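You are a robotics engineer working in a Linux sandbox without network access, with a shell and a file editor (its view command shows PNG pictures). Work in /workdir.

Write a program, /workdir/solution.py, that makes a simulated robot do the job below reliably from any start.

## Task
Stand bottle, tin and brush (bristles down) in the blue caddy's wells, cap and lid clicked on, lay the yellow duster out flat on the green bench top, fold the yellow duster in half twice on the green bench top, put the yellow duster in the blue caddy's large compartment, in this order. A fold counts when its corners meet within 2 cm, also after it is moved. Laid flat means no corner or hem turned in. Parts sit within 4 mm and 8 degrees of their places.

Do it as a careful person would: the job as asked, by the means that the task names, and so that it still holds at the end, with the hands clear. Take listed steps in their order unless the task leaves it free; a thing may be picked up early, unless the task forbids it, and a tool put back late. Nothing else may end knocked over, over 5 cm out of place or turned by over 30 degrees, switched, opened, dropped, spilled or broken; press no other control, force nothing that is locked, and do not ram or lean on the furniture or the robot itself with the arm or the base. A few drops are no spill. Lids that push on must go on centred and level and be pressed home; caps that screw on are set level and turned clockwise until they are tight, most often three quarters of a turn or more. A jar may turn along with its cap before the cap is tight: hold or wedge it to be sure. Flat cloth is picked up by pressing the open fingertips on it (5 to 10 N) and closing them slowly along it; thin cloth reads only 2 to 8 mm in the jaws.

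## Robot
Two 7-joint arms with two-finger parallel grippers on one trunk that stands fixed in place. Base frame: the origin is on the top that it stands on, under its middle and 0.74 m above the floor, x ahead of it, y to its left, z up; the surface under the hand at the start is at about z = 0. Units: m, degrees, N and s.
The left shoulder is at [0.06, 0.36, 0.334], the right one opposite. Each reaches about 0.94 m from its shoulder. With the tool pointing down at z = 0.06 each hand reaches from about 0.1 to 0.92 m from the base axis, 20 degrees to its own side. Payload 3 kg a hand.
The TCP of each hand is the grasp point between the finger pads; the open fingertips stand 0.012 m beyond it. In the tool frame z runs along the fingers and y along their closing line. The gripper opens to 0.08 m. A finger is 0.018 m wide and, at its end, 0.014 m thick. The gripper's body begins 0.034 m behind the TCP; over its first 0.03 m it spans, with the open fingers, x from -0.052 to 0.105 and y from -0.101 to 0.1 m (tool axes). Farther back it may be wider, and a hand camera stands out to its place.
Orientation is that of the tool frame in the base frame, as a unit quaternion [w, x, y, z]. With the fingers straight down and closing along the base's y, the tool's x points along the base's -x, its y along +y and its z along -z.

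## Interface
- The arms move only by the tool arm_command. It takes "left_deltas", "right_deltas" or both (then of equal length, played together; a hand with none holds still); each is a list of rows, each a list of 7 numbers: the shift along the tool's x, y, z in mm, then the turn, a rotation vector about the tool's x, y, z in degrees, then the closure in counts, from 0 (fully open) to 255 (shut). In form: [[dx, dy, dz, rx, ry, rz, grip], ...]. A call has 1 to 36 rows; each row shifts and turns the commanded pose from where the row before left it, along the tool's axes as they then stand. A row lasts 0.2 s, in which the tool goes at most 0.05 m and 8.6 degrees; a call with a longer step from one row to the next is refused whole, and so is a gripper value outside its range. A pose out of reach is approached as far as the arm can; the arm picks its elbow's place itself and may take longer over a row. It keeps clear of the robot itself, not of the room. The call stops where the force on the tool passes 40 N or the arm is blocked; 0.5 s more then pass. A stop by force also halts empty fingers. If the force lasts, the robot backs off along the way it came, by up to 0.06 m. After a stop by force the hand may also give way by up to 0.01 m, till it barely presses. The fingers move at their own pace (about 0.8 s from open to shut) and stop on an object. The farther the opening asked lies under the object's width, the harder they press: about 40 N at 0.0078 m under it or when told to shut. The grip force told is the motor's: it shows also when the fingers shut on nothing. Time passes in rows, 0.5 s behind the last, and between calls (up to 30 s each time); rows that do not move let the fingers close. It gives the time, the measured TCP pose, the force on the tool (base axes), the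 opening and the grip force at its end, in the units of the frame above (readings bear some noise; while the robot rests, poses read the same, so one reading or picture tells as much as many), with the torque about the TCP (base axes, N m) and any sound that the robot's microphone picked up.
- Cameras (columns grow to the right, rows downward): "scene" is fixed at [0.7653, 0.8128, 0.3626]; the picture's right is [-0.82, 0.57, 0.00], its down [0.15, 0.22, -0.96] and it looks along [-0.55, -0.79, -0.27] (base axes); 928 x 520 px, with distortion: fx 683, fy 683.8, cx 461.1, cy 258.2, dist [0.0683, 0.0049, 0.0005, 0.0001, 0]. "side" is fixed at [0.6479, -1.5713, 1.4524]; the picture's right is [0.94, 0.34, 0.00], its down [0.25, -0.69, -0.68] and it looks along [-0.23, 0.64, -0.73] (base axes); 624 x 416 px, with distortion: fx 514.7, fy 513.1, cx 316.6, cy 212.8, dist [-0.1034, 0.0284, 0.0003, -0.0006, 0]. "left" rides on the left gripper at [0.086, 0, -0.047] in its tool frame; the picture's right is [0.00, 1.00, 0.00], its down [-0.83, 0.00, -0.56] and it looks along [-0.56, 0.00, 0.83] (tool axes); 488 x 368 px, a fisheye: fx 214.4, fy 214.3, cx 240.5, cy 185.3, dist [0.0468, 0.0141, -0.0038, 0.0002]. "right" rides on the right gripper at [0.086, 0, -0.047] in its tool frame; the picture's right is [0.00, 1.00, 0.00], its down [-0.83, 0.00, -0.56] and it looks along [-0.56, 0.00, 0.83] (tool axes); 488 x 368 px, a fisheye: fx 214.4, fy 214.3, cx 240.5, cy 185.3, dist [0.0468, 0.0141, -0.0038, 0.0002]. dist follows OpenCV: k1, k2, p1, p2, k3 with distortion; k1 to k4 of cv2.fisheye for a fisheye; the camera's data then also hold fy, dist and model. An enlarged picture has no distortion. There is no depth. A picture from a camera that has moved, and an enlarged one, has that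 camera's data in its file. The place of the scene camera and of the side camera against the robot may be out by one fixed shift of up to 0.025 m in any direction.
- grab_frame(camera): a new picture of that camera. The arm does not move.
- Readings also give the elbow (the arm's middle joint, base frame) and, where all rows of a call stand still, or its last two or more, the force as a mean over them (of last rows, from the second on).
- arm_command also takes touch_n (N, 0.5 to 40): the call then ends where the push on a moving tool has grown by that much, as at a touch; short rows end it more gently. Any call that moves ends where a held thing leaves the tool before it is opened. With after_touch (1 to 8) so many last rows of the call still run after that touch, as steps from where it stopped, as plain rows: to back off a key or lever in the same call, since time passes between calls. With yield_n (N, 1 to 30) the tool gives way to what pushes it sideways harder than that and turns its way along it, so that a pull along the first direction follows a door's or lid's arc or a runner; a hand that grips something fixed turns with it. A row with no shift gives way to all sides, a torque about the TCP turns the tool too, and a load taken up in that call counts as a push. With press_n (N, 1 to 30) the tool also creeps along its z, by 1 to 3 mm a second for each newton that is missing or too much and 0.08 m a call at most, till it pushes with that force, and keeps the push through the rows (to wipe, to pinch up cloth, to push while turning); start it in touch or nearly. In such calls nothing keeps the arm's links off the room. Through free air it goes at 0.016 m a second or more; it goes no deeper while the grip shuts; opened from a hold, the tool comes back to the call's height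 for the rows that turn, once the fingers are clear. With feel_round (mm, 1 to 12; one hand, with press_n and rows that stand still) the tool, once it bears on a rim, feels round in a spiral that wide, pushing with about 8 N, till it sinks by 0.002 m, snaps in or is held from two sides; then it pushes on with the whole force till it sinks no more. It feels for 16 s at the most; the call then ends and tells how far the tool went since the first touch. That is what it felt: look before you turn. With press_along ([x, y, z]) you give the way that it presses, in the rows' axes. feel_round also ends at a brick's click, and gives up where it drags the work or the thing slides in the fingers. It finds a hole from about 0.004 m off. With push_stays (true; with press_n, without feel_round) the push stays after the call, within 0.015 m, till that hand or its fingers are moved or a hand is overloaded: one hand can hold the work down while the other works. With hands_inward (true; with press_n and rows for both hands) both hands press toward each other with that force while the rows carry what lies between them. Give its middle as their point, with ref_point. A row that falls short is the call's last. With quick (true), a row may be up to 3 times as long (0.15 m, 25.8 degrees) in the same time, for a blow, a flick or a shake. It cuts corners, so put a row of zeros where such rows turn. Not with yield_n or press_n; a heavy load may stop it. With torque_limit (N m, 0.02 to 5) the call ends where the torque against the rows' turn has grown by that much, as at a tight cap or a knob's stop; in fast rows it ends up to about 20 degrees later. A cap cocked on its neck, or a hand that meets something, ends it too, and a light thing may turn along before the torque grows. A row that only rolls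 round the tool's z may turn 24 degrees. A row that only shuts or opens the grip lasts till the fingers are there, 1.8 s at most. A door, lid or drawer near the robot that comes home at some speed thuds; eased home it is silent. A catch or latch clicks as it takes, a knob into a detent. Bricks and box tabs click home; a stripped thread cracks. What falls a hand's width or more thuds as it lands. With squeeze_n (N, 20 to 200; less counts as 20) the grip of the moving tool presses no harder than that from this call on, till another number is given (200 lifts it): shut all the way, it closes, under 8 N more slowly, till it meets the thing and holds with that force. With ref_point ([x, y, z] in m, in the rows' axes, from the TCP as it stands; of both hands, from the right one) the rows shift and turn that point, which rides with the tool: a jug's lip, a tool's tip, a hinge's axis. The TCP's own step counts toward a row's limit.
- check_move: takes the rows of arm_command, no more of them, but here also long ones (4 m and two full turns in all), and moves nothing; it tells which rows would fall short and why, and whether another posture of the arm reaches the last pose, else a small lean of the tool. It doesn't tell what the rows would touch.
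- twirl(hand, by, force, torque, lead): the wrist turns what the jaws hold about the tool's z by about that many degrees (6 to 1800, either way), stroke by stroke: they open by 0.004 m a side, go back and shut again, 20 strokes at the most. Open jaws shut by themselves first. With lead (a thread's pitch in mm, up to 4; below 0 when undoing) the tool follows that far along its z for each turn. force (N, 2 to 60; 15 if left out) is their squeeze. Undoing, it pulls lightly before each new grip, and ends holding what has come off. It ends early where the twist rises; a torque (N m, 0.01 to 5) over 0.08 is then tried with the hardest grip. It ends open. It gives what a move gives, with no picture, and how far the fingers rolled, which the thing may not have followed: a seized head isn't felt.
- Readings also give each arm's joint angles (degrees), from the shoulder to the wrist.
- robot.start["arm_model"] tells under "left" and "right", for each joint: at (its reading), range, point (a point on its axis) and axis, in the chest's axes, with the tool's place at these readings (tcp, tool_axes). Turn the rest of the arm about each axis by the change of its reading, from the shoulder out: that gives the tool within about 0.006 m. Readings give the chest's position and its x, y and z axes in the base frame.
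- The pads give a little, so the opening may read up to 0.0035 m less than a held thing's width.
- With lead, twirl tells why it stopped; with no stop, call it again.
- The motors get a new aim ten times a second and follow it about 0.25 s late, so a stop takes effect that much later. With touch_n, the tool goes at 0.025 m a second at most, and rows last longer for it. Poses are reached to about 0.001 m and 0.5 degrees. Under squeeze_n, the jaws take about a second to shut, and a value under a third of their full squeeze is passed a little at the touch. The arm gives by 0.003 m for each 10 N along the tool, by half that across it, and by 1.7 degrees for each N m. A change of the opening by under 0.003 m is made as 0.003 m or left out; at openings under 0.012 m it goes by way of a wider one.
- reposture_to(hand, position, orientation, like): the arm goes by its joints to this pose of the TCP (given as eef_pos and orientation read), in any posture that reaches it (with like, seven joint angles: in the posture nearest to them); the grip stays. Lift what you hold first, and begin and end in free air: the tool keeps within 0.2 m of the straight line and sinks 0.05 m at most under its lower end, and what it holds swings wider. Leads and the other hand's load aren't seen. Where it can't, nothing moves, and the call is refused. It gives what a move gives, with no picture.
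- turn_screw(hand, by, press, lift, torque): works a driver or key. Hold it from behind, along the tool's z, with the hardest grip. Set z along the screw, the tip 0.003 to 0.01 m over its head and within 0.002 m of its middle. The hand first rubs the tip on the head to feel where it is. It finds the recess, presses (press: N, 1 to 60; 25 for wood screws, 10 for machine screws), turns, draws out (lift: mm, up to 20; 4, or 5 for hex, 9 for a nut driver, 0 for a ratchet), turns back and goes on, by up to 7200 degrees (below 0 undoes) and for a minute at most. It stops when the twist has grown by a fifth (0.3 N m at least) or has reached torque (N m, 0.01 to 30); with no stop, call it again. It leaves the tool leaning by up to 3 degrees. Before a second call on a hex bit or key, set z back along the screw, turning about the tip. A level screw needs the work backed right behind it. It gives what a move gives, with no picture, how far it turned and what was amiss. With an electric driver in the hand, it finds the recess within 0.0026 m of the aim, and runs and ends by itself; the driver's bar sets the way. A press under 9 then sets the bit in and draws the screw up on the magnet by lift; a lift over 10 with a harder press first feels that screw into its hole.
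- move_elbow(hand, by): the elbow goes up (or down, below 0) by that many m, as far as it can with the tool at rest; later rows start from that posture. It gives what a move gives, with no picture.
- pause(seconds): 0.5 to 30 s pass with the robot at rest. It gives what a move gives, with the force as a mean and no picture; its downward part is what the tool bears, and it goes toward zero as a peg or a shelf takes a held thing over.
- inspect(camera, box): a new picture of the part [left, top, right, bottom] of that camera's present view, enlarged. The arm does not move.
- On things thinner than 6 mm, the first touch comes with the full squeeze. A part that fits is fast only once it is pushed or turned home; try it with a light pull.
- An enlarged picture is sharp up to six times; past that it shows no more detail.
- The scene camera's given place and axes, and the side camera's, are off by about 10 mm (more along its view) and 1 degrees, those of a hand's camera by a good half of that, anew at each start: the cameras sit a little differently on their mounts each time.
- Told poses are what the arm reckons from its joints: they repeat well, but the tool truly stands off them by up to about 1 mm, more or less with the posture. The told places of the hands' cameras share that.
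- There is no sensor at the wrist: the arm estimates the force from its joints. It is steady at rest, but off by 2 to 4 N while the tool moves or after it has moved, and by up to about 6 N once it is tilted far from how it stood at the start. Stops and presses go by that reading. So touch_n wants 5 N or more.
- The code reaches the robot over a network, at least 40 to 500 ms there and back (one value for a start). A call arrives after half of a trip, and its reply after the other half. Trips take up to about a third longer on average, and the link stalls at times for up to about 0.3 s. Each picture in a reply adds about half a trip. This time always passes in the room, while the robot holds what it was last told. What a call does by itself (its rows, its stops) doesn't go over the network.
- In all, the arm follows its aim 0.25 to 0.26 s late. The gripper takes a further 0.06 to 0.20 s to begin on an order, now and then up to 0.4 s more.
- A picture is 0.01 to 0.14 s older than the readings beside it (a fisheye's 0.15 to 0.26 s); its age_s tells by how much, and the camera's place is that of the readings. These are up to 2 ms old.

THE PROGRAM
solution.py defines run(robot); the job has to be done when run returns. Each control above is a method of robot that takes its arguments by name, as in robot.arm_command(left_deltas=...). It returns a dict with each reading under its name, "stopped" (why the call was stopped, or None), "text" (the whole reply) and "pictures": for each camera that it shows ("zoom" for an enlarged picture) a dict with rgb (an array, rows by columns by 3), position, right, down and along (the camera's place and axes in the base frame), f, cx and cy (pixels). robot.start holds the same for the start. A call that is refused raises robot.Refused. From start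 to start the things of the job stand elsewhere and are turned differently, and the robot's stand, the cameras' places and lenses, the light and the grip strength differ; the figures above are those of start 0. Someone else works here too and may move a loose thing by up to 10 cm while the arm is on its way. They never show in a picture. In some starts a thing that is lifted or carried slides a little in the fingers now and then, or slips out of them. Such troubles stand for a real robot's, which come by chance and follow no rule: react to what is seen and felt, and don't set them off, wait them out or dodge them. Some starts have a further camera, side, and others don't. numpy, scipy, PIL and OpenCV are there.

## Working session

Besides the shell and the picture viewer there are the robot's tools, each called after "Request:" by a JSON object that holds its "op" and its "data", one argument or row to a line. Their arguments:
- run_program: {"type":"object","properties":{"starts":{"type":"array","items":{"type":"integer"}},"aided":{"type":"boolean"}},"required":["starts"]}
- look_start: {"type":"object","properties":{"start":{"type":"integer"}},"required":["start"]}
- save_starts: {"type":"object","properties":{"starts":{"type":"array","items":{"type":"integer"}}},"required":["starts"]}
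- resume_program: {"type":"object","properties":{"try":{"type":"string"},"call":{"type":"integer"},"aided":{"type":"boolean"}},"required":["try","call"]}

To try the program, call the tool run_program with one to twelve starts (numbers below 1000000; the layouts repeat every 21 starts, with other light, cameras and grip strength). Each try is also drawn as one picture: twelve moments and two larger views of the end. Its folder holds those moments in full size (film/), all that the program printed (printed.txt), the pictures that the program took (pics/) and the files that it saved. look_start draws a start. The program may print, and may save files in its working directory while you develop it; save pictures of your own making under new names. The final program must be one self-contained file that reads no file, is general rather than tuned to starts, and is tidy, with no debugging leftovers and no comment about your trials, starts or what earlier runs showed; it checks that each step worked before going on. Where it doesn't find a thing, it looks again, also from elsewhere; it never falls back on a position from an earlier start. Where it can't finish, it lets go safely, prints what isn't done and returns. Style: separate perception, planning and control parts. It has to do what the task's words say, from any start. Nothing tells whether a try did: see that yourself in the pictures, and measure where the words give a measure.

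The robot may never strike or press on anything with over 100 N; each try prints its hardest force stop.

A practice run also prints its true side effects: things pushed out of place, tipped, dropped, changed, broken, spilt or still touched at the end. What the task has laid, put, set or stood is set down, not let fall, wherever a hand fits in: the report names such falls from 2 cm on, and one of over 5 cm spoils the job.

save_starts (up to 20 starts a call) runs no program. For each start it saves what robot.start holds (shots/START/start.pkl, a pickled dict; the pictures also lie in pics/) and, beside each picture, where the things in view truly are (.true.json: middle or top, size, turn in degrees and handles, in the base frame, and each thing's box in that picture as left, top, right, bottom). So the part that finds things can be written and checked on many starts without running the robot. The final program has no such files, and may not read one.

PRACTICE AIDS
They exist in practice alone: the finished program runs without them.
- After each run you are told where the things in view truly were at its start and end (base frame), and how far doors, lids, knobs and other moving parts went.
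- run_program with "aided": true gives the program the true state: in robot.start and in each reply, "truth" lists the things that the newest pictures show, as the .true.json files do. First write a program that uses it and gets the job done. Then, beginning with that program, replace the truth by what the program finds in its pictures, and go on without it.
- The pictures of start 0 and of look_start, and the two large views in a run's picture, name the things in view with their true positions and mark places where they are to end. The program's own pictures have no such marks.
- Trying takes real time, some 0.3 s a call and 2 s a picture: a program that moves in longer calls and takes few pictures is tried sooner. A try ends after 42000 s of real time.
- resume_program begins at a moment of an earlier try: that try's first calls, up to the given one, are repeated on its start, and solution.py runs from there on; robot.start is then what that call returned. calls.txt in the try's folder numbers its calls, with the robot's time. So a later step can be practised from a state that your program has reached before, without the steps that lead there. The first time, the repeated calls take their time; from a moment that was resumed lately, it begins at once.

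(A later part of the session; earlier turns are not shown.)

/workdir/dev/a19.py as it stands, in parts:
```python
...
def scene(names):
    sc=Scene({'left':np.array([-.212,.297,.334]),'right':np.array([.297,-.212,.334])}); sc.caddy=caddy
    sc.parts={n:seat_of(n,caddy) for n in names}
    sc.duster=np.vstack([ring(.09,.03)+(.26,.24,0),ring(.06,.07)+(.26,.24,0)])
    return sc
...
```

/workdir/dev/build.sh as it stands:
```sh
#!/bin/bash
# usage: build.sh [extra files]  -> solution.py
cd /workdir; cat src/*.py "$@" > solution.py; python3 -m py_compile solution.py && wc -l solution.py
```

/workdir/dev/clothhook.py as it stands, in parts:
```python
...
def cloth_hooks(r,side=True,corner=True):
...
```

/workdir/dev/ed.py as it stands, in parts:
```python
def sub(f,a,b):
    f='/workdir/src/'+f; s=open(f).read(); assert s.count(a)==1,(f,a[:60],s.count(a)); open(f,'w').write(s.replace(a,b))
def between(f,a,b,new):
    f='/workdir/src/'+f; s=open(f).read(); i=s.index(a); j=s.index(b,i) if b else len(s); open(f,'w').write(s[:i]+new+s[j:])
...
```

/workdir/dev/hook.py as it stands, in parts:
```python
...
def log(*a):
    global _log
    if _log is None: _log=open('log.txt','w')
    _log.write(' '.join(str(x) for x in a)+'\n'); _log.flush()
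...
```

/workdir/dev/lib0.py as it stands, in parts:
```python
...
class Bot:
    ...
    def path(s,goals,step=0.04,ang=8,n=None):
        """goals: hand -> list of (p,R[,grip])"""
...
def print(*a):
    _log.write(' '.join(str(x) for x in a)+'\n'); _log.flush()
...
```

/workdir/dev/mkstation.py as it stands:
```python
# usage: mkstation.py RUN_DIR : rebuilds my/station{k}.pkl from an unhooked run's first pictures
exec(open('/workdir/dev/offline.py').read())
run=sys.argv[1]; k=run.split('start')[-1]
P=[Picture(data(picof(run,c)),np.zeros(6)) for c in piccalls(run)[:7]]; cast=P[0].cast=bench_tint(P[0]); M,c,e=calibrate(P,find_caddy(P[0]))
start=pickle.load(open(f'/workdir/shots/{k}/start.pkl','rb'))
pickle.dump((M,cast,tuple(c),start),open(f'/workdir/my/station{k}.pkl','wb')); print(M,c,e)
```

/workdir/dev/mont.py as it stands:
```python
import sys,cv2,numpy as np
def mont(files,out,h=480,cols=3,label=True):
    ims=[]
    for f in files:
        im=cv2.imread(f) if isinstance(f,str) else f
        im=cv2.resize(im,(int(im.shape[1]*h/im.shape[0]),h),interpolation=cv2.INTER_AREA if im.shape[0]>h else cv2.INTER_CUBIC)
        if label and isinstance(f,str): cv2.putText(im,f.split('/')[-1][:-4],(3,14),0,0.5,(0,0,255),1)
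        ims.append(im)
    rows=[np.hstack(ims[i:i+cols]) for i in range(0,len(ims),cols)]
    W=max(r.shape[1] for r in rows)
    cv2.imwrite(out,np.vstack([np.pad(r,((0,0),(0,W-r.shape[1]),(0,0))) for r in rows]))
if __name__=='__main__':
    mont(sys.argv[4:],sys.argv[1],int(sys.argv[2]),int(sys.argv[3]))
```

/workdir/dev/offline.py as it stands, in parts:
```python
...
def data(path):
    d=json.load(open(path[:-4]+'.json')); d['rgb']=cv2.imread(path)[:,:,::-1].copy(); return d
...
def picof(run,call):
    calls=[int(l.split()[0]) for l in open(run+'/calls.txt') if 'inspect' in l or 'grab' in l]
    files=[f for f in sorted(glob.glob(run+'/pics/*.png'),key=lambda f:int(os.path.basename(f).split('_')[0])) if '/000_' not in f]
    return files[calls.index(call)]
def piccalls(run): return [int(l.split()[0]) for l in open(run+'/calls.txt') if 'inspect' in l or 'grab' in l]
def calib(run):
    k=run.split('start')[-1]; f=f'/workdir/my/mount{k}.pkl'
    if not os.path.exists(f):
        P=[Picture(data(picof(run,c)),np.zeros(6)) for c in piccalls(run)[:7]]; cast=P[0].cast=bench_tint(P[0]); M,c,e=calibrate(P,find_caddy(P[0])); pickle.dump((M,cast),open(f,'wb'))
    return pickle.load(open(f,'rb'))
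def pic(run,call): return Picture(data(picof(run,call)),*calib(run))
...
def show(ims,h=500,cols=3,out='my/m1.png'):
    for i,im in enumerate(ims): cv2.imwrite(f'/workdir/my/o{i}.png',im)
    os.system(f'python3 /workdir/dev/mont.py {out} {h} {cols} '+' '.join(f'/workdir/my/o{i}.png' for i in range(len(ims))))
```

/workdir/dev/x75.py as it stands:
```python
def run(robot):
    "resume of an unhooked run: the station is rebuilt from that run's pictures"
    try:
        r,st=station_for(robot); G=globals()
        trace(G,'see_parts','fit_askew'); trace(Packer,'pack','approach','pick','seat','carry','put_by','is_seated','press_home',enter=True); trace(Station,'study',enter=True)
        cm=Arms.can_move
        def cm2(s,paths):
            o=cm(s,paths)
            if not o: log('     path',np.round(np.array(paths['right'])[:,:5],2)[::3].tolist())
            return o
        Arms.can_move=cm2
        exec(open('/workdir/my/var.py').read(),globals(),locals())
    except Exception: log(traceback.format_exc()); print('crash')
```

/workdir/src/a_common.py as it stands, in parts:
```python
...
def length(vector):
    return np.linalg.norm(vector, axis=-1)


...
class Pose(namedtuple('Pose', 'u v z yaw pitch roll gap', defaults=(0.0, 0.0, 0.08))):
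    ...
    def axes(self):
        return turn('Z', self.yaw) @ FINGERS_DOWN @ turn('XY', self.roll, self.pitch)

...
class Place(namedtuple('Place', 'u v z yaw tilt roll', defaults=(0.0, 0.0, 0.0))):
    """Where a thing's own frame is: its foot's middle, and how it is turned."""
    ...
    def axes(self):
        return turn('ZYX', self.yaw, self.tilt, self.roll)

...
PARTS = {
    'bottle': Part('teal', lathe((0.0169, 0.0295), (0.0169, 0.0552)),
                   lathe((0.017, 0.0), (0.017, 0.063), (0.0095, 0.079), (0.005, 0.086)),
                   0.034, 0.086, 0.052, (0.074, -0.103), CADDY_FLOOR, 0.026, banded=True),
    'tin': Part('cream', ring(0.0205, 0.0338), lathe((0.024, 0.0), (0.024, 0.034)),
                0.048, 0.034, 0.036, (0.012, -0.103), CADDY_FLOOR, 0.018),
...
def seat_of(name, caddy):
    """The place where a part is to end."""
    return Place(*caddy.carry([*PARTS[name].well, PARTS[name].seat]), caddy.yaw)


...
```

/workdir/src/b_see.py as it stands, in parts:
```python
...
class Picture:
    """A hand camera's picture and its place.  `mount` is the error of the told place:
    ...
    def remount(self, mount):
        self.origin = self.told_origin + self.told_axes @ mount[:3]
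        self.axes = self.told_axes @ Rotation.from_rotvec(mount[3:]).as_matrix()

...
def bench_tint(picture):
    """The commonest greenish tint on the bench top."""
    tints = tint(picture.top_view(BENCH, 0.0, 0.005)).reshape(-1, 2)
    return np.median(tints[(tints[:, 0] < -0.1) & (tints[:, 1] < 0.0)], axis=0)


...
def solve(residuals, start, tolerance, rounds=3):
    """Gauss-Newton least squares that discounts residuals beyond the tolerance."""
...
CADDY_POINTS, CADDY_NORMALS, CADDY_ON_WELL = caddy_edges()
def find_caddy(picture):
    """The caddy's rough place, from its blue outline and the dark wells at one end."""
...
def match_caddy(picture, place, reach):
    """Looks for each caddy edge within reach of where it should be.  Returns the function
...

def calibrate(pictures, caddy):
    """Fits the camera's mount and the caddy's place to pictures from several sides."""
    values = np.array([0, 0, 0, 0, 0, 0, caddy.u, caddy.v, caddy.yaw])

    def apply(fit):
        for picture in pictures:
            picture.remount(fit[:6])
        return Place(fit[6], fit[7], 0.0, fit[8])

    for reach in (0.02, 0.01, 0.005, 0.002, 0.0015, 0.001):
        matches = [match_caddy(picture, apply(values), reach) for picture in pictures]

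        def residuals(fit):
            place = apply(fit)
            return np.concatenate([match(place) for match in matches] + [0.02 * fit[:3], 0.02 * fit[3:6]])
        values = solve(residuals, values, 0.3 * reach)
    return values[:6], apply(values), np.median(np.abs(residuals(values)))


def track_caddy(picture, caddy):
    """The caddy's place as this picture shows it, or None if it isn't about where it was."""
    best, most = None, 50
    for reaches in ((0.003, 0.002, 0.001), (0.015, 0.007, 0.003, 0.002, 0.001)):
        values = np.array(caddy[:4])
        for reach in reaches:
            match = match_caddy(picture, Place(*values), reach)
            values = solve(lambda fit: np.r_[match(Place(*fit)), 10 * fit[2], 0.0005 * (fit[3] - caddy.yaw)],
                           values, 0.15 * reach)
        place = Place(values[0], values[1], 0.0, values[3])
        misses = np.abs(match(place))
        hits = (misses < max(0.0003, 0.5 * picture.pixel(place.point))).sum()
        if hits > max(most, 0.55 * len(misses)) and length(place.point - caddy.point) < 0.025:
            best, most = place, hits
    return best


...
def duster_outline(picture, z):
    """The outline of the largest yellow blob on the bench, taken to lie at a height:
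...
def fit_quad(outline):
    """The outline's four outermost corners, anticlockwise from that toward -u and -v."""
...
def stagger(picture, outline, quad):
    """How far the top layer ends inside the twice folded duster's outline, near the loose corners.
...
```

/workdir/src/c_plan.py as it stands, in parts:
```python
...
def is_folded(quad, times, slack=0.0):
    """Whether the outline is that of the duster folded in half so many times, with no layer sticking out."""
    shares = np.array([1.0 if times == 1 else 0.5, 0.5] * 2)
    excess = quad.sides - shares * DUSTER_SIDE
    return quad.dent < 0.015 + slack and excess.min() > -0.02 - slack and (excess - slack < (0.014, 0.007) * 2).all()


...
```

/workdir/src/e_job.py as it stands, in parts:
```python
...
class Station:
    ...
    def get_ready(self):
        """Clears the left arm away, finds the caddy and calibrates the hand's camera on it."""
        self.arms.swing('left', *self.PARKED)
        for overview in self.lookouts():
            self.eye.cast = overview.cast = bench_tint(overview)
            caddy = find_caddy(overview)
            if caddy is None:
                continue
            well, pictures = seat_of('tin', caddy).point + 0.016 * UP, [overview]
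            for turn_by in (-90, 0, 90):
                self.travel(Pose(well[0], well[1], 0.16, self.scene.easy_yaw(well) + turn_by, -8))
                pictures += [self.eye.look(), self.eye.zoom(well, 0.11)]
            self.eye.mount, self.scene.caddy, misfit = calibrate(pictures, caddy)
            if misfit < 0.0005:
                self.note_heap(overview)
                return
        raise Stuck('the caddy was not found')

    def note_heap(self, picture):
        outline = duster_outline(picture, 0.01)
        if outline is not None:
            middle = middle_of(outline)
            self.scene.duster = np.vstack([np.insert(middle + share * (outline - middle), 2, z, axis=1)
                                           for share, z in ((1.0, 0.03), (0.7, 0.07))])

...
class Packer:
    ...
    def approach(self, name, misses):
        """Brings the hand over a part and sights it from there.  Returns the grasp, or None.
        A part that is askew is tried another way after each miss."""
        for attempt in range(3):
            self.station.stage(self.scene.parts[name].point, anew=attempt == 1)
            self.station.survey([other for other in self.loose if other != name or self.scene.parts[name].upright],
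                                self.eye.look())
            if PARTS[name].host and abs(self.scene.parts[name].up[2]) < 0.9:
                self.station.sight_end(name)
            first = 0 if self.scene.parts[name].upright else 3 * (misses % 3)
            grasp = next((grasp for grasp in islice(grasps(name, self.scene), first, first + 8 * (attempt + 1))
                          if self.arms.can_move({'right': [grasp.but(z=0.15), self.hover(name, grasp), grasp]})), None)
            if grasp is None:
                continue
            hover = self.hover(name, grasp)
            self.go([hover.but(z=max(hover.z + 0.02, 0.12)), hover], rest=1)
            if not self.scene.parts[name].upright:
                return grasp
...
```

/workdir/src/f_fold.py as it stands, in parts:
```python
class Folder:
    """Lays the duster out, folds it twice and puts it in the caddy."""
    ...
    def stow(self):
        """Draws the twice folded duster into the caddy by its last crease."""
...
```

View /workdir/my/m1.png

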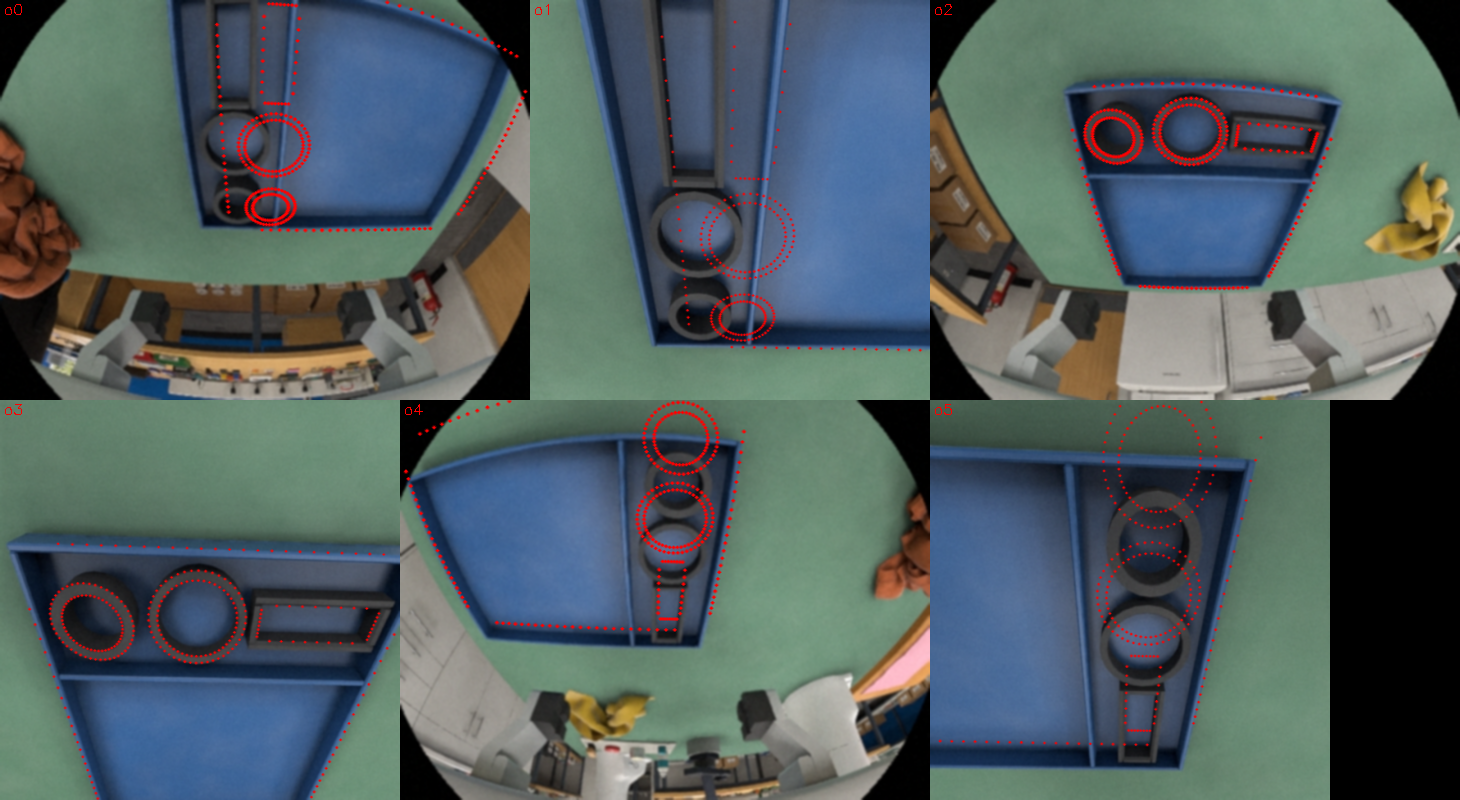

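```bash
cd /workdir && ls runs | grep -E "^(104|111|112|115)_" | wc -l; cat > my/t22.py <<'EOF'
exec(open('/workdir/dev/offline.py').read())
import time
from multiprocessing import Pool
def cal(pictures,caddy,reaches):
    values = np.array([0, 0, 0, 0, 0, 0, caddy.u, caddy.v, caddy.yaw])
    def apply(fit):
        for picture in pictures: picture.remount(fit[:6])
        return Place(fit[6], fit[7], 0.0, fit[8])
    for reach in reaches:
        matches = [match_caddy(picture, apply(values), reach) for picture in pictures]
        def residuals(fit):
            place = apply(fit)
            return np.concatenate([match(place) for match in matches] + [0.02 * fit[:3], 0.02 * fit[3:6]])
        values = solve(residuals, values, 0.3 * reach)
    return values,[len(m(apply(values))) for m in matches],np.median(np.abs(residuals(values)))
R=(0.02, 0.01, 0.005, 0.002, 0.0015, 0.001)
def one(run):
    P=[Picture(data(picof(run,c)),np.zeros(6)) for c in piccalls(run)[:7]]; P[0].cast=bench_tint(P[0])
    c0=find_caddy(P[0])
    if c0 is None: return run,'none'
    t=time.time(); v,n,e=cal(P,c0,R); t=time.time()-t
    v2,n2,e2=cal(P,c0,(0.04,)+R)
    return run[5:],(1000*v[:6]).round().astype(int).tolist(),'rough err',(1000*(v2[6:8]-c0[:2])).round().tolist(),n,round(e*1000,2),'| wide',min(n2),round(1000*length(v2[6:8]-v[6:8]),1),round(t,2)
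runs=sorted(r for k in (104,111,112,115) for r in glob.glob(f'runs/{k}_start*'))
with Pool(4) as p:
    for o in p.map(one,runs): print(*o)
EOF
OMP_NUM_THREADS=1 python my/t22.py
```

```text
48
104_start61 [-2, -1, 3, -7, -2, 0] rough err [3.0, 3.0] [253, 220, 181, 215, 190, 206, 177] 0.2 | wide 177 0.0 0.63
104_start62 [2, -2, 9, -3, 2, -4] rough err [-5.0, 1.0] [255, 205, 174, 238, 193, 207, 178] 0.18 | wide 175 0.0 0.65
104_start63 [0, -2, 2, 2, 1, -5] rough err [2.0, -2.0] [246, 214, 172, 214, 187, 206, 177] 0.21 | wide 172 0.0 0.27
104_start64 [5, -3, 2, 1, 1, -19] rough err [-2.0, 1.0] [246, 210, 171, 222, 195, 208, 176] 0.19 | wide 171 0.0 0.61
104_start65 [-1, -2, 2, -1, -5, -7] rough err [7.0, 0.0] [243, 207, 171, 225, 189, 207, 176] 0.21 | wide 171 0.0 0.39
104_start66 [0, 2, 4, 0, -3, 3] rough err [2.0, 2.0] [242, 205, 178, 228, 197, 207, 178] 0.2 | wide 178 0.0 0.74
104_start67 [3, 0, -5, 0, -1, 3] rough err [4.0, -3.0] [252, 209, 177, 222, 202, 204, 176] 0.21 | wide 176 0.0 0.6
104_start68 [2, -3, -1, -1, -4, 3] rough err [4.0, -4.0] [249, 208, 174, 220, 203, 205, 177] 0.19 | wide 174 0.0 0.68
104_start69 [2, -3, 3, 3, 16, -12] rough err [-9.0, -2.0] [243, 200, 173, 215, 193, 205, 178] 0.19 | wide 173 0.0 0.56
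104_start70 [-5, 0, 1, 6, 5, -8] rough err [5.0, -1.0] [246, 221, 182, 226, 192, 208, 179] 0.21 | wide 179 0.0 0.63
104_start71 [8, 1, -3, -8, -1, 8] rough err [-4.0, 1.0] [254, 203, 175, 224, 199, 204, 176] 0.18 | wide 175 0.0 0.63
104_start72 [1, -1, 0, -6, 0, -1] rough err [3.0, 2.0] [247, 210, 175, 231, 201, 206, 177] 0.19 | wide 175 0.0 0.77
111_start73 [-2, 5, 5, -8, 4, -6] rough err [1.0, 11.0] [248, 209, 183, 237, 198, 207, 180] 0.2 | wide 180 0.0 0.58
111_start74 [7, 1, -8, -4, 0, -5] rough err [2.0, 2.0] [251, 210, 175, 226, 201, 204, 175] 0.22 | wide 175 0.0 0.59
111_start75 [0, -2, 0, 3, 13, 1] rough err [-4.0, -4.0] [248, 207, 175, 225, 190, 204, 176] 0.19 | wide 175 0.0 0.62
111_start76 [-3, 3, 6, -2, 2, 0] rough err [0.0, 5.0] [252, 211, 187, 237, 202, 206, 176] 0.18 | wide 176 0.0 0.66
111_start77 [-3, -1, 1, 4, -2, 0] rough err [6.0, -2.0] [253, 213, 171, 221, 199, 205, 176] 0.21 | wide 171 0.0 0.28
111_start78 [4, 2, 5, -1, 9, -4] rough err [-10.0, 3.0] [255, 204, 180, 237, 206, 205, 179] 0.22 | wide 180 0.0 0.61
111_start79 [7, 1, -6, 1, 10, 1] rough err [-6.0, -3.0] [251, 218, 182, 219, 196, 205, 177] 0.17 | wide 177 0.0 0.64
111_start80 [-1, -3, -8, -3, 5, -4] rough err [6.0, -2.0] [244, 204, 172, 222, 201, 205, 176] 0.2 | wide 172 0.0 0.67
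111_start81 [1, 5, -4, 7, 4, -5] rough err [2.0, 1.0] [246, 216, 189, 235, 213, 205, 177] 0.19 | wide 177 0.0 0.56
111_start82 [1, 2, 2, -5, 10, -11] rough err [-3.0, 7.0] [248, 204, 172, 227, 193, 206, 176] 0.18 | wide 172 0.0 0.65
111_start83 [2, 0, 4, 8, 1, -11] rough err [0.0, -1.0] [247, 213, 173, 215, 192, 207, 177] 0.2 | wide 173 0.0 0.55
111_start84 [3, -5, 9, -8, 3, -1] rough err [-7.0, -1.0] [238, 196, 171, 223, 192, 205, 177] 0.2 | wide 171 0.0 0.51
112_start85 [1, -7, -5, -16, 6, -4] rough err [1.0, -0.0] [238, 206, 174, 232, 201, 207, 177] 0.2 | wide 173 0.0 0.61
112_start86 [2, 5, 0, -10, -1, 3] rough err [1.0, 9.0] [252, 211, 181, 221, 196, 203, 175] 0.18 | wide 175 0.0 0.34
112_start87 [3, 1, -10, 5, 6, -3] rough err [3.0, -3.0] [251, 205, 173, 225, 203, 204, 175] 0.2 | wide 174 0.1 0.43
112_start88 [1, 6, 3, 0, 7, 1] rough err [-4.0, 6.0] [246, 202, 173, 237, 204, 205, 178] 0.21 | wide 174 0.0 0.39
112_start89 [-8, 0, -1, -11, 6, 0] rough err [6.0, 6.0] [251, 220, 182, 221, 194, 208, 177] 0.2 | wide 177 0.0 0.73
112_start90 [-2, -1, 1, -12, 11, 0] rough err [-3.0, 4.0] [245, 219, 181, 228, 196, 206, 178] 0.2 | wide 178 0.0 0.47
112_start91 [-7, 2, -10, 0, 7, -4] rough err [11.0, 3.0] [253, 214, 182, 216, 194, 205, 176] 0.19 | wide 176 0.0 0.76
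112_start92 [-4, 3, 9, -13, 21, -7] rough err [-10.0, 11.0] [249, 198, 177, 232, 198, 205, 177] 0.21 | wide 177 0.0 0.49
112_start93 [3, 3, 0, -3, 7, -18] rough err [-2.0, 8.0] [251, 210, 174, 222, 195, 205, 176] 0.2 | wide 174 0.0 0.8
112_start94 [-6, 0, 3, 2, -1, 3] rough err [8.0, -1.0] [249, 223, 178, 216, 193, 203, 177] 0.2 | wide 178 0.0 0.85
112_start95 [6, -5, -5, -2, -5, -8] rough err [3.0, -4.0] [254, 211, 188, 230, 213, 206, 178] 0.21 | wide 178 0.0 0.59
112_start96 [-4, -7, 4, -4, 14, -2] rough err [-2.0, -4.0] [243, 211, 173, 225, 193, 209, 178] 0.2 | wide 173 0.0 0.71
115_start100 [2, -3, 5, -7, 7, -6] rough err [-4.0, 1.0] [248, 203, 173, 229, 201, 208, 177] 0.21 | wide 173 0.0 0.69
115_start101 [0, 0, -9, 12, 2, -8] rough err [8.0, -5.0] [251, 205, 173, 224, 198, 206, 177] 0.23 | wide 173 0.0 0.27
115_start102 [-6, 0, -8, -8, -1, 1] rough err [12.0, 4.0] [253, 213, 180, 229, 196, 204, 176] 0.19 | wide 176 0.0 0.28
115_start103 [2, -1, 6, -2, 0, 9] rough err [-3.0, -1.0] [246, 202, 173, 226, 194, 205, 177] 0.18 | wide 173 0.0 0.37
115_start104 [-4, -4, 13, -5, 4, 5] rough err [-3.0, -1.0] [246, 197, 168, 217, 181, 207, 179] 0.21 | wide 168 0.0 0.68
115_start105 [4, 0, -6, -8, 9, -11] rough err [-2.0, 4.0] [255, 211, 175, 216, 194, 207, 177] 0.2 | wide 175 0.0 0.51
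115_start106 [8, 3, 5, 9, -2, -10] rough err [-6.0, 1.0] [246, 209, 185, 236, 202, 208, 176] 0.19 | wide 177 0.0 0.63
115_start107 [-4, 1, 2, 0, -7, -6] rough err [10.0, 2.0] [252, 220, 179, 221, 191, 207, 179] 0.2 | wide 179 0.0 0.26
115_start108 [-10, 5, 9, 10, -12, 13] rough err [-4.0, -16.0] [229, 83, 69, 229, 192, 91, 44] 0.36 | wide 183 24.5 0.27
115_start97 [0, -1, -4, -9, 1, -5] rough err [5.0, 3.0] [253, 214, 181, 226, 203, 205, 176] 0.21 | wide 175 0.0 0.27
115_start98 [-5, 3, 8, -7, 2, 9] rough err [1.0, 6.0] [249, 205, 178, 216, 192, 206, 177] 0.2 | wide 177 0.0 0.27
115_start99 [0, -4, 2, -6, 8, -3] rough err [-2.0, -1.0] [247, 209, 175, 227, 194, 206, 177] 0.22 | wide 176 0.0 0.27
```

```bash
cd /workdir && cat dev/ed.py; python - <<'EOF'
import sys; sys.path.insert(0,'dev')
from ed import *
between(B,'def calibrate(pictures, caddy):','def track_caddy(','''def calibrate(pictures, caddy, widest):
    """Fits the camera's mount and the caddy's place to pictures from several sides, looking for edges
    ever nearer to where they should be.  None unless every picture agrees with the fit."""
    values = np.array([0, 0, 0, 0, 0, 0, caddy.u, caddy.v, caddy.yaw])

    def apply(fit):
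        for picture in pictures:
            picture.remount(fit[:6])
        return Place(fit[6], fit[7], 0.0, fit[8])

    for reach in (widest, 0.02, 0.01, 0.005, 0.002, 0.0015, 0.001):
        matches = [match_caddy(picture, apply(values), reach) for picture in pictures]

        def residuals(fit):
            place = apply(fit)
            return np.concatenate([match(place) for match in matches] + [0.02 * fit[:3], 0.02 * fit[3:6]])
        values = solve(residuals, values, 0.3 * reach)
    place = apply(values)
    return (values[:6], place) if min(len(match(place)) for match in matches) > 0.38 * len(CADDY_POINTS) else None


''')
sub(E,'''            self.eye.mount, self.scene.caddy, misfit = calibrate(pictures, caddy)
            if misfit < 0.0005:
                self.note_heap(overview)
                return
''','''            for fit in filter(None, (calibrate(pictures, caddy, widest) for widest in (0.04, 0.06, 0.02))):
                self.eye.mount, self.scene.caddy = fit
                return self.note_heap(overview)
''')
EOF
sed -n '/^def calibrate/,/^def track_caddy/p' src/b_see.py | head -8
sed -i 's/M,c,e=calibrate(P,find_caddy(P\[0\]))/M,c=calibrate(P,find_caddy(P[0]),.04); e=0/' dev/offline.py dev/mkstation.py
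cat > my/t23.py <<'EOF'
exec(open('/workdir/dev/offline.py').read())
from multiprocessing import Pool
print(len(CADDY_POINTS),0.38*len(CADDY_POINTS))
def one(run):
    rng=np.random.default_rng(int(run.split('start')[-1]))
    P=[Picture(data(picof(run,c)),np.zeros(6)) for c in piccalls(run)[:7]]; P[0].cast=bench_tint(P[0])
    M,c=calibrate(P,find_caddy(P[0]),.04); true=[(p.origin.copy(),p.axes.copy()) for p in P]; out=[]
    for k in range(5):
        m=np.r_[rng.normal(0,.009,3),rng.normal(0,.014,3)]
        for p,(o,a) in zip(P,true): p.told_origin=o+a@m[:3]; p.told_axes=a@Rotation.from_rotvec(m[3:]).as_matrix(); p.remount(np.zeros(6))
        c0=find_caddy(P[0])
        if c0 is None: out.append('nocaddy'); continue
        res='FAIL'
        for i,w in enumerate((.04,.06,.02)):
            f=calibrate(P,c0,w)
            if f: res='%d:%.1f'%(i,1000*length(f[1].point-c.point)); break
        out.append(res)
    return run[5:],out
runs=sorted(r for k in (112,115) for r in glob.glob(f'runs/{k}_start*'))
with Pool(4) as p:
    for o in p.map(one,runs): print(*o)
EOF
OMP_NUM_THREADS=1 python my/t23.py
```

```text
def sub(f,a,b):
    f='/workdir/src/'+f; s=open(f).read(); assert s.count(a)==1,(f,a[:60],s.count(a)); open(f,'w').write(s.replace(a,b))
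def between(f,a,b,new):
    f='/workdir/src/'+f; s=open(f).read(); i=s.index(a); j=s.index(b,i) if b else len(s); open(f,'w').write(s[:i]+new+s[j:])
A,B,C,D,E,F,G='a_common.py','b_see.py','c_plan.py','d_control.py','e_job.py','f_fold.py','g_run.py'
def calibrate(pictures, caddy, widest):
    """Fits the camera's mount and the caddy's place to pictures from several sides, looking for edges
    ever nearer to where they should be.  None unless every picture agrees with the fit."""
    values = np.array([0, 0, 0, 0, 0, 0, caddy.u, caddy.v, caddy.yaw])

    def apply(fit):
        for picture in pictures:
            picture.remount(fit[:6])
320 121.6
112_start85 ['0:0.0', '0:0.0', '0:0.1', '0:0.0', '0:0.0']
112_start86 ['0:0.0', '0:0.0', '0:0.0', '0:0.0', '0:0.0']
112_start87 ['0:0.0', '0:0.0', '0:0.0', '0:0.1', '0:0.0']
112_start88 ['0:0.0', '0:0.0', '0:0.0', '0:0.0', '0:0.0']
112_start89 ['0:0.0', '0:0.0', '0:0.0', '0:0.0', '0:0.0']
112_start90 ['0:0.0', '0:0.0', '0:0.0', '0:0.0', '0:0.0']
112_start91 ['0:0.0', '0:0.0', '0:0.0', '0:0.0', '0:0.0']
112_start92 ['0:0.0', '0:0.0', '0:0.0', '0:0.0', '0:0.0']
112_start93 ['0:0.0', '0:0.1', '0:0.0', '0:0.0', '0:0.0']
112_start94 ['0:0.0', '0:0.0', '0:0.0', '0:0.0', '0:0.0']
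112_start95 ['0:0.0', '0:0.0', '0:0.0', '0:0.0', '0:0.0']
112_start96 ['0:0.0', '0:0.0', '0:0.0', '0:0.0', '0:0.0']
115_start100 ['0:0.0', '0:0.0', '0:0.0', '0:0.0', '0:0.0']
115_start101 ['0:0.0', '0:0.0', '0:0.0', '0:0.0', '0:0.0']
115_start102 ['0:0.0', '0:0.0', '0:0.0', '0:0.0', '0:0.0']
115_start103 ['0:0.0', '0:0.0', '0:0.0', '0:0.0', '0:0.0']
115_start104 ['0:0.0', '0:0.0', '0:0.0', '0:0.0', '0:0.0']
115_start105 ['0:0.0', '0:0.0', '0:0.0', '0:0.0', '0:0.0']
115_start106 ['0:0.0', '0:0.0', '0:0.0', '0:0.0', '0:0.0']
115_start107 ['0:0.0', '0:0.0', '0:0.0', '0:0.0', '0:0.0']
115_start108 ['0:0.0', '0:0.0', '0:0.0', '0:0.0', '0:0.0']
115_start97 ['0:0.0', '0:0.0', '0:0.0', '0:0.0', '0:0.0']
115_start98 ['0:0.0', '0:0.0', '0:0.0', '0:0.0', '0:0.0']
115_start99 ['0:0.0', '0:0.0', '0:0.0', '0:0.0', '0:0.0']
```

```bash
cd /workdir && python - <<'EOF'
import sys; sys.path.insert(0,'dev')
from ed import *
sub(B,'''"""Fits the camera's mount and the caddy's place to pictures from several sides, looking for edges
    ever nearer to where they should be.  None unless every picture agrees with the fit."""''','''"""Fits the camera's mount and the caddy's place to an overview and to close pictures from several sides,
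    looking for edges ever nearer to where they should be.  None unless each close picture bears the fit out."""''')
sub(B,'for match in matches) > 0.38','for match in matches[1:]) > 0.38')
sub(E,'''        A part that is askew is tried another way after each miss."""''','''        After misses it is tried another way."""''')
sub(E,'first = 0 if self.scene.parts[name].upright else 3 * (misses % 3)','first = 4 * (misses // 2 % 3) if self.scene.parts[name].upright else 3 * (misses % 3)')
EOF
sed -n '/^# ---- the duster/,$p' src/b_see.py; sed -n 1,35p dev/clothhook.py; sed -n 150,200p runs/115_start105/calls.txt | tr '\n' ';'; cat my/t14.py; python dev/mkstation.py runs/115_start105
```

```text
# ---- the duster

Tip = namedtuple('Tip', 'point legs angle')             # legs: the outline's directions away from it
Quad = namedtuple('Quad', 'corners sides dent')         # dent: how far the outline strays from the sides


def duster_outline(picture, z):
    """The outline of the largest yellow blob on the bench, taken to lie at a height:
    anticlockwise, with a point to each millimetre."""
    for outline in blobs(picture.mask('yellow'), 150):
        points = picture.spot(outline, z)[::-1, :2]
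        if on_bench(points.mean(axis=0)):
            points = (points + np.roll(points, 1, axis=0) + np.roll(points, -1, axis=0)) / 3
            points = points if cv2.contourArea(points.astype(np.float32), True) > 0 else points[::-1]
            way = np.cumsum(length(points - np.roll(points, 1, axis=0)))
            return np.column_stack([np.interp(np.arange(0, way[-1], 0.001), way, x, period=way[-1]) for x in points.T])
    return None


def middle_of(outline):
    moments = cv2.moments((1000 * outline).astype(np.float32))
    return np.array([moments['m10'], moments['m01']]) / moments['m00'] / 1000


def find_tips(outline):
    """The outline's sharp outward corners."""
    def ahead(steps):
        return np.roll(outline, -steps, axis=0)

    legs = np.stack([unit(ahead(23) - ahead(6)), unit(ahead(-23) - ahead(-6))], axis=1)
    chords = unit(ahead(10) - outline), unit(ahead(-10) - outline)
    sharpness = np.where((left_of(chords[0]) * chords[1]).sum(axis=1) > 0, (chords[0] * chords[1]).sum(axis=1), -1)
    peaks = sharpness >= np.max([np.roll(sharpness, steps) for steps in range(-15, 16)], axis=0)
    angles = np.degrees(np.arccos(np.clip((legs[:, 0] * legs[:, 1]).sum(axis=1), -1, 1)))
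    return [Tip(outline[i], legs[i], angles[i]) for i in np.flatnonzero(peaks & (sharpness > -0.65) & (angles < 112))]


def fit_quad(outline):
    """The outline's four outermost corners, anticlockwise from that toward -u and -v."""
    box = cv2.boxPoints(cv2.minAreaRect((1000 * outline).astype(np.float32)))
    along, across = unit(box[1] - box[0]), unit(box[2] - box[1])
    diagonals = np.array([-along - across, along - across, along + across, across - along])
    ends = outline[np.argmax(outline @ diagonals.T, axis=0)]
    ends = np.roll(ends, -np.argmin(ends.sum(axis=1)), axis=0)
    frame = (1000 * ends).astype(np.float32)
    dent = max(abs(cv2.pointPolygonTest(frame, tuple(1000 * point), True)) for point in outline[::3]) / 1000
    return Quad(ends, length(np.roll(ends, -1, axis=0) - ends), dent)


def side_toward(quad, way):
    """The ends, anticlockwise, of the side that faces a bearing."""
    first = np.argmax(unit(np.roll(quad.corners, -1, axis=0) - quad.corners) @ left_of(heading(way)))
    return quad.corners[first], quad.corners[(first + 1) % 4]


def crossing(outline, point, inward, width=0.01):
    """Where a broad line through a point enters the outline, and where it leaves it."""
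    aside = np.abs((outline - point) @ left_of(inward))
    depths = (outline - point)[aside < aside.min() + width] @ inward
    return point + depths.min() * inward, point + depths.max() * inward


def stagger(picture, outline, quad):
    """How far the top layer ends inside the twice folded duster's outline, near the loose corners.
    Its edge is the innermost place where shadow gives way to light."""
    closed, loose = side_toward(quad, 180)
    along, depths = unit(closed - loose), np.arange(0.002, 0.045, 0.0005)
    inward, found = -left_of(along), []
    for band in np.arange(0.010, 0.050, 0.001).reshape(5, -1):
        edges = np.array([crossing(outline, loose + way * along, inward, 0.001)[0] for way in band])
        points = np.insert(edges[:, None] + depths[:, None] * inward, 2, 0.011, axis=2)
        light = np.log(picture.sample(picture.project(points))[..., :2].mean(axis=(0, 2)) + 6)
        found.append(depths[2:-2][light[4:] - light[:-4] > 0.055].max(initial=0.0))
    return np.median(found)


def duster_is_gone(picture, outline):
    """Whether bare bench now shows where the duster's border lay."""
    border = outline + 0.008 * left_of(unit(np.roll(outline, -5, axis=0) - np.roll(outline, 5, axis=0)))
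    pixels = picture.project(np.column_stack([border, np.zeros(len(border))]))
    colours = picture.sample(pixels[picture.shows(pixels)][None]) if picture.shows(pixels).any() else None
    return colours is not None and picture.mask('green', colours).sum() > 0.4 * picture.mask('yellow', colours).sum()


def cloth_lies_at(picture, point, radius):
    """Whether the duster covers much of a spot on the bench."""
    spot = np.vstack([ring(share * radius, 0.002, 16) for share in (0.3, 0.7, 1.0)]) + np.append(point, 0)
    return picture.mask('yellow', picture.sample(picture.project(spot)[None])).mean() > 0.3


def scene_zoom(r,p,half):
    c=r.start['pictures']['scene']; d=np.array(p)@TO_BENCH-c['position']; x=c['cx']+c['f']*(d@c['right'])/(d@c['along']); y=c['cy']+c['f']*(d@c['down'])/(d@c['along'])
    k=half/length(d)*c['f']; H,W=c['rgb'].shape[:2]
    try: r.inspect(camera='scene',box=[int(max(0,x-k)),int(max(0,y-k*.7)),int(min(W,x+k)),int(min(H,y+k*.7))])
    except r.Refused: pass
def pairs(r):
    t=r.truth.get(TN['duster'])
    if not t: return
    C=np.array(t['own_corners'])@TO_BENCH.T; d=lambda i,j,n:round(1000*length((C[i]-C[j])[:n]))
    log('   PAIRS',' '.join('%d%d:%d/%d'%(i,j,d(i,j,2),d(i,j,3)) for i in range(4) for j in range(i+1,4)),'open',t.get('lies_open'))
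def cloth_hooks(r,side=True,corner=True):
    G=globals(); look=Folder.look
    def look2(s,*a,**k):
        q=look(s,*a,**k)
        if side: scene_zoom(r,[*middle_of(s.outline),.01],length(s.outline-middle_of(s.outline)).max()*1.1)
        if r.truth: rel(r)
        if q: log('   QUAD',q.corners.round(3).tolist(),'sides',(1000*q.sides).round(),'dent',round(1000*q.dent),'skew',round(1000*skew(q)))
        if corner and is_folded(q,2):
            c=q.corners[0]+(.015,.015); s.station.go(s.eye.over(*c,.20,s.arms.aim['right'].yaw),rest=2); p=s.eye.zoom(np.append(c,.01),.06)
            pickle.dump((p.__dict__,q.corners,truec(r) if r.truth else None,a[0] if a else 0),open('corner%d.pkl'%r.n,'wb'))
        return q
    Folder.look=look2
    lp=G['laying_paths']; mv=Arms.move; ups=[]; downs=[]
    def lp2(*a):
        o=lp(*a); ups.append(o[0]); downs.append(o[1]); return o
    G['laying_paths']=lp2
    def mv2(s,paths,*a,**k):
        o=mv(s,paths,*a,**k)
        if side and ups and paths is ups[-1]:
            p=np.mean([x[-1].point for x in paths.values()],axis=0); scene_zoom(r,p*[1,1,.55],p[2]*.9+.03)
        if side and ups and paths is downs[-1]:
            p=np.mean([x[-1].point for x in paths.values()],axis=0); scene_zoom(r,(p+np.mean([x[0].point for x in paths.values()],axis=0))*[.5,.5,0]+[0,0,.02],.16)
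        return o
    Arms.move=mv2
    trace(Folder,'spread','slide','fold_once','fold_again','stow','take','lift_end',enter=True); trace(G,'strip_end','cloth_lies_at','duster_is_gone','in_compartment','stagger')
150 281.8 s arm_command;151 285.7 s arm_command;152 290.3 s arm_command;153 292.3 s arm_command;154 293.7 s arm_command;155 295.7 s reposture_to;156 298.1 s arm_command;157 298.4 s grab_frame;158 298.9 s inspect;159 301.1 s reposture_to;160 304.0 s reposture_to;161 306.4 s arm_command;162 306.7 s grab_frame;163 308.3 s arm_command;164 310.9 s arm_command;165 312.4 s arm_command;166 314.2 s arm_command;167 314.5 s grab_frame;168 317.2 s arm_command;169 317.7 s inspect;170 319.8 s arm_command;171 325.7 s arm_command;172 327.0 s arm_command;173 330.7 s reposture_to;174 332.7 s arm_command;175 333.1 s grab_frame;176 333.7 s inspect;177 335.9 s reposture_to;178 337.5 s arm_command;179 337.9 s grab_frame;180 339.3 s arm_command;181 342.2 s arm_command;182 343.7 s arm_command;183 345.9 s arm_command;184 353.2 s arm_command;185 359.6 s arm_command;186 360.9 s arm_command;187 362.8 s arm_command;188 363.1 s grab_frame;189 363.5 s inspect;190 365.1 s arm_command;191 365.4 s grab_frame;192 365.9 s inspect;193 368.4 s reposture_to;194 370.0 s arm_command;195 370.3 s grab_frame;196 371.6 s arm_command;197 374.9 s arm_command;198 376.4 s arm_command;199 378.0 s arm_command;200 382.2 s arm_command;import sys; sys.path.insert(0,'/workdir/dev')
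from offline import *
exec(open('/workdir/src/c_plan.py').read())
for run in ['/workdir/runs/112_start%d'%k for k in range(85,97) if k!=86]+['/workdir/runs/111_start%d'%k for k in range(73,85)]:
    out=[]
    for c in [int(l.split()[0]) for l in open(run+'/calls.txt') if 'inspect' in l][-2:]:
        q=pic(run,c); o=duster_outline(q,.009 if not out else .012); out.append(round(1000*stagger(q,o,fit_quad(o)),1))
    print(run[-2:],[float(x) for x in out],end='; ')
[ 0.0043  0.0003 -0.0061 -0.0075  0.0092 -0.0113] Place(u=np.float64(0.619962179199111), v=np.float64(0.23905710271441355), z=0.0, yaw=np.float64(0.18202736624815707), tilt=0.0, roll=0.0) 0
```

```bash
cd /workdir && cat > my/t24.py <<'EOF'
exec(open('/workdir/dev/offline.py').read()); exec(open('/workdir/src/c_plan.py').read())
run='runs/115_start105'; ims=[]
for c,z in ((158,.004),(169,.003),(176,.009),(189,.012)):
    q=pic(run,c); o=duster_outline(q,z); Q=fit_quad(o)
    print(c,(1000*Q.sides).round(),round(1000*Q.dent),is_folded(Q,2),round(1000*stagger(q,o,Q),1) if c>170 else '')
    ims.append(cv2.imread(picof(run,c)))
ims.insert(1,cv2.imread(picof(run,167))); ims.append(cv2.imread(picof(run,179)))
show(ims,480,3)
EOF
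python my/t24.py
cat > my/var.py <<'EOF'
cloth_hooks(r,True,True)
st.scene.parts={n:seat_of(n,st.scene.caddy) for n in PARTS}
f=Folder(st)
log('stow',f.stow())
EOF
bash dev/build.sh dev/hook.py dev/clothhook.py dev/x75.py
```

```text
158 [296. 145. 296. 145.] 4 False 
169 [ 96. 377.   4. 389.] 36 False 
176 [154. 142. 142. 146.] 5 True 13.0
189 [153. 140. 141. 144.] 4 True 24.0
2064 solution.py
```

View /workdir/my/m1.png

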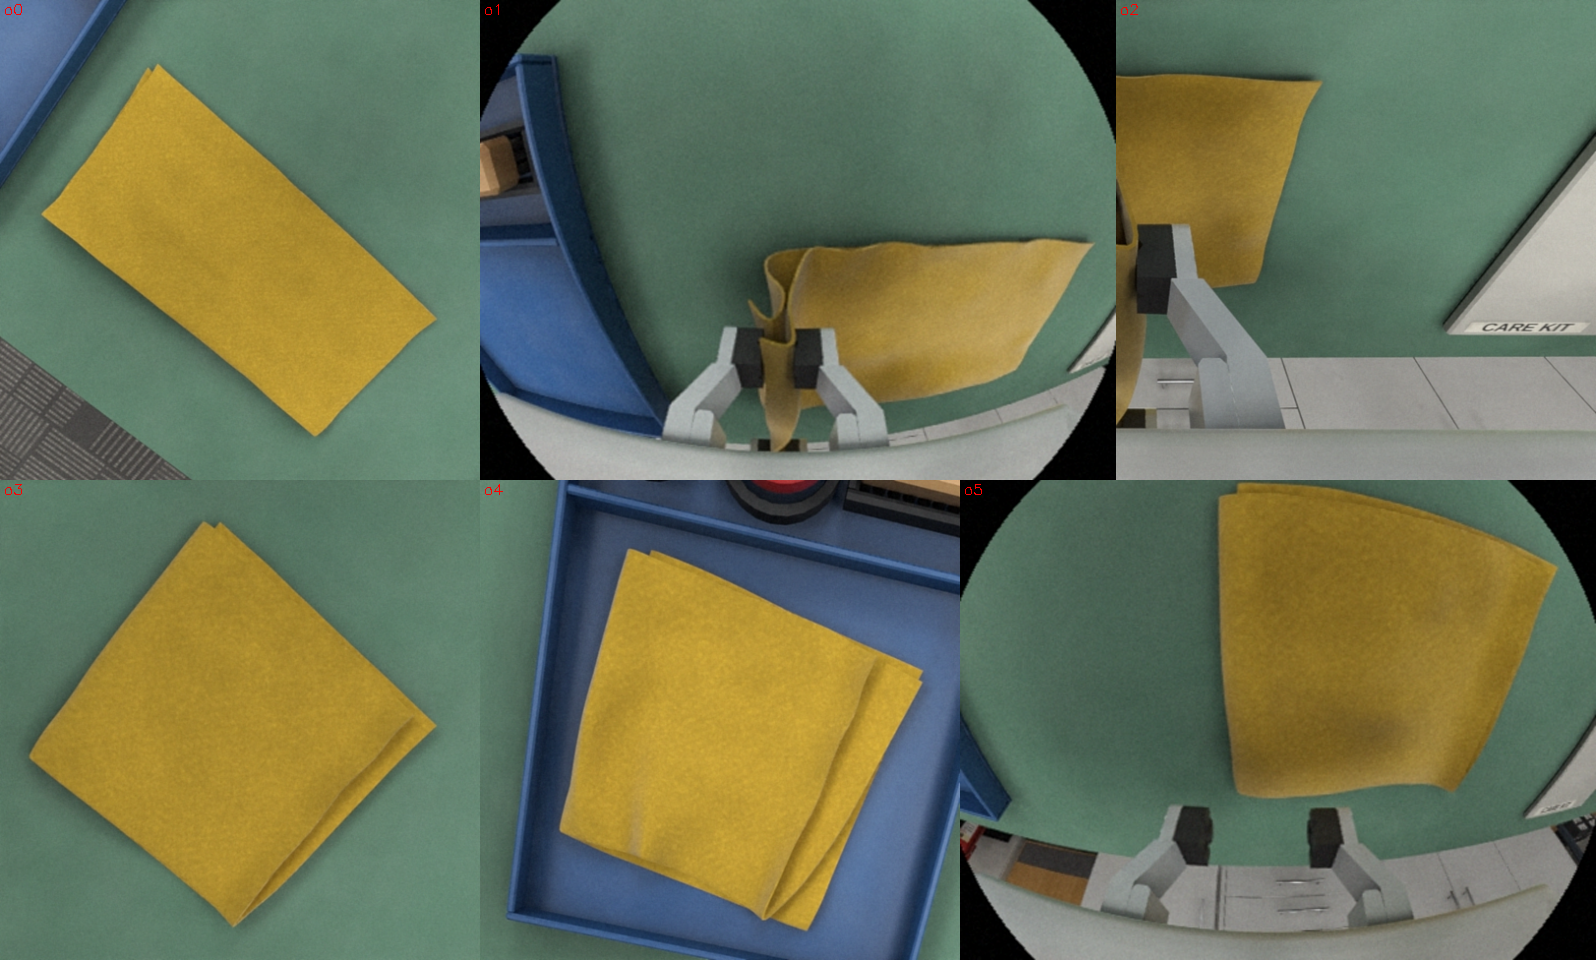

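Request:
{"op": "resume_program", "data": {
  "try": "115_start105",
  "call": 172,
  "aided": true
}}

```text
start 105: the program ran to its end; ended at 423 s after 69 calls; force stops 0; side effects: none; picture: runs/118_start105/film.png
truly, at the start (base frame, m): spray bottle middle [0.041, 0.16, 0.051], turned 134.0 degrees; polish tin middle [0.127, 0.194, 0.025], turned 134.0 degrees; grille brush middle [0.231, 0.296, 0.025], turned 134.0 degrees; teal cap middle [0.098, 0.116, 0.02], turned 134.0 degrees; red lid middle [0.184, 0.25, 0.014], turned 134.0 degrees; yellow duster middle [0.354, -0.015, 0.019], its own corners [[0.332, -0.123, 0.001], [0.287, -0.022, 0.001], [0.302, -0.011, 0.013], [0.46, -0.025, 0.001]], 25% lying open; green bench top top [0.247, -0.177, 0.0], turned 135.0 degrees; blue caddy's large compartment top [0.636, -0.24, 0.004], turned 135.0 degrees; blue caddy middle [0.608, -0.269, 0.013], turned 135.0 degrees
truly, at the end (base frame, m): spray bottle middle [0.591, -0.394, 0.047], turned 144.0 degrees; polish tin middle [0.546, -0.351, 0.021], turned 20.0 degrees; grille brush middle [0.495, -0.3, 0.021], turned -45.0 degrees; teal cap middle [0.591, -0.394, 0.084], turned 136.0 degrees; red lid middle [0.546, -0.351, 0.037], turned 11.0 degrees; yellow duster middle [0.324, 0.013, 0.005], its own corners [[0.268, -0.04, 0.014], [0.236, -0.04, 0.01], [0.236, -0.045, 0.005], [0.242, -0.043, 0.003]], 27% lying open; green bench top top [0.247, -0.177, 0.0], turned 135.0 degrees; blue caddy's large compartment top [0.638, -0.24, 0.004], turned 135.0 degrees; care kit board middle [0.148, 0.215, 0.004], turned 134.0 degrees; panel kit board middle [0.405, -0.238, -0.186], turned 135.0 degrees
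```

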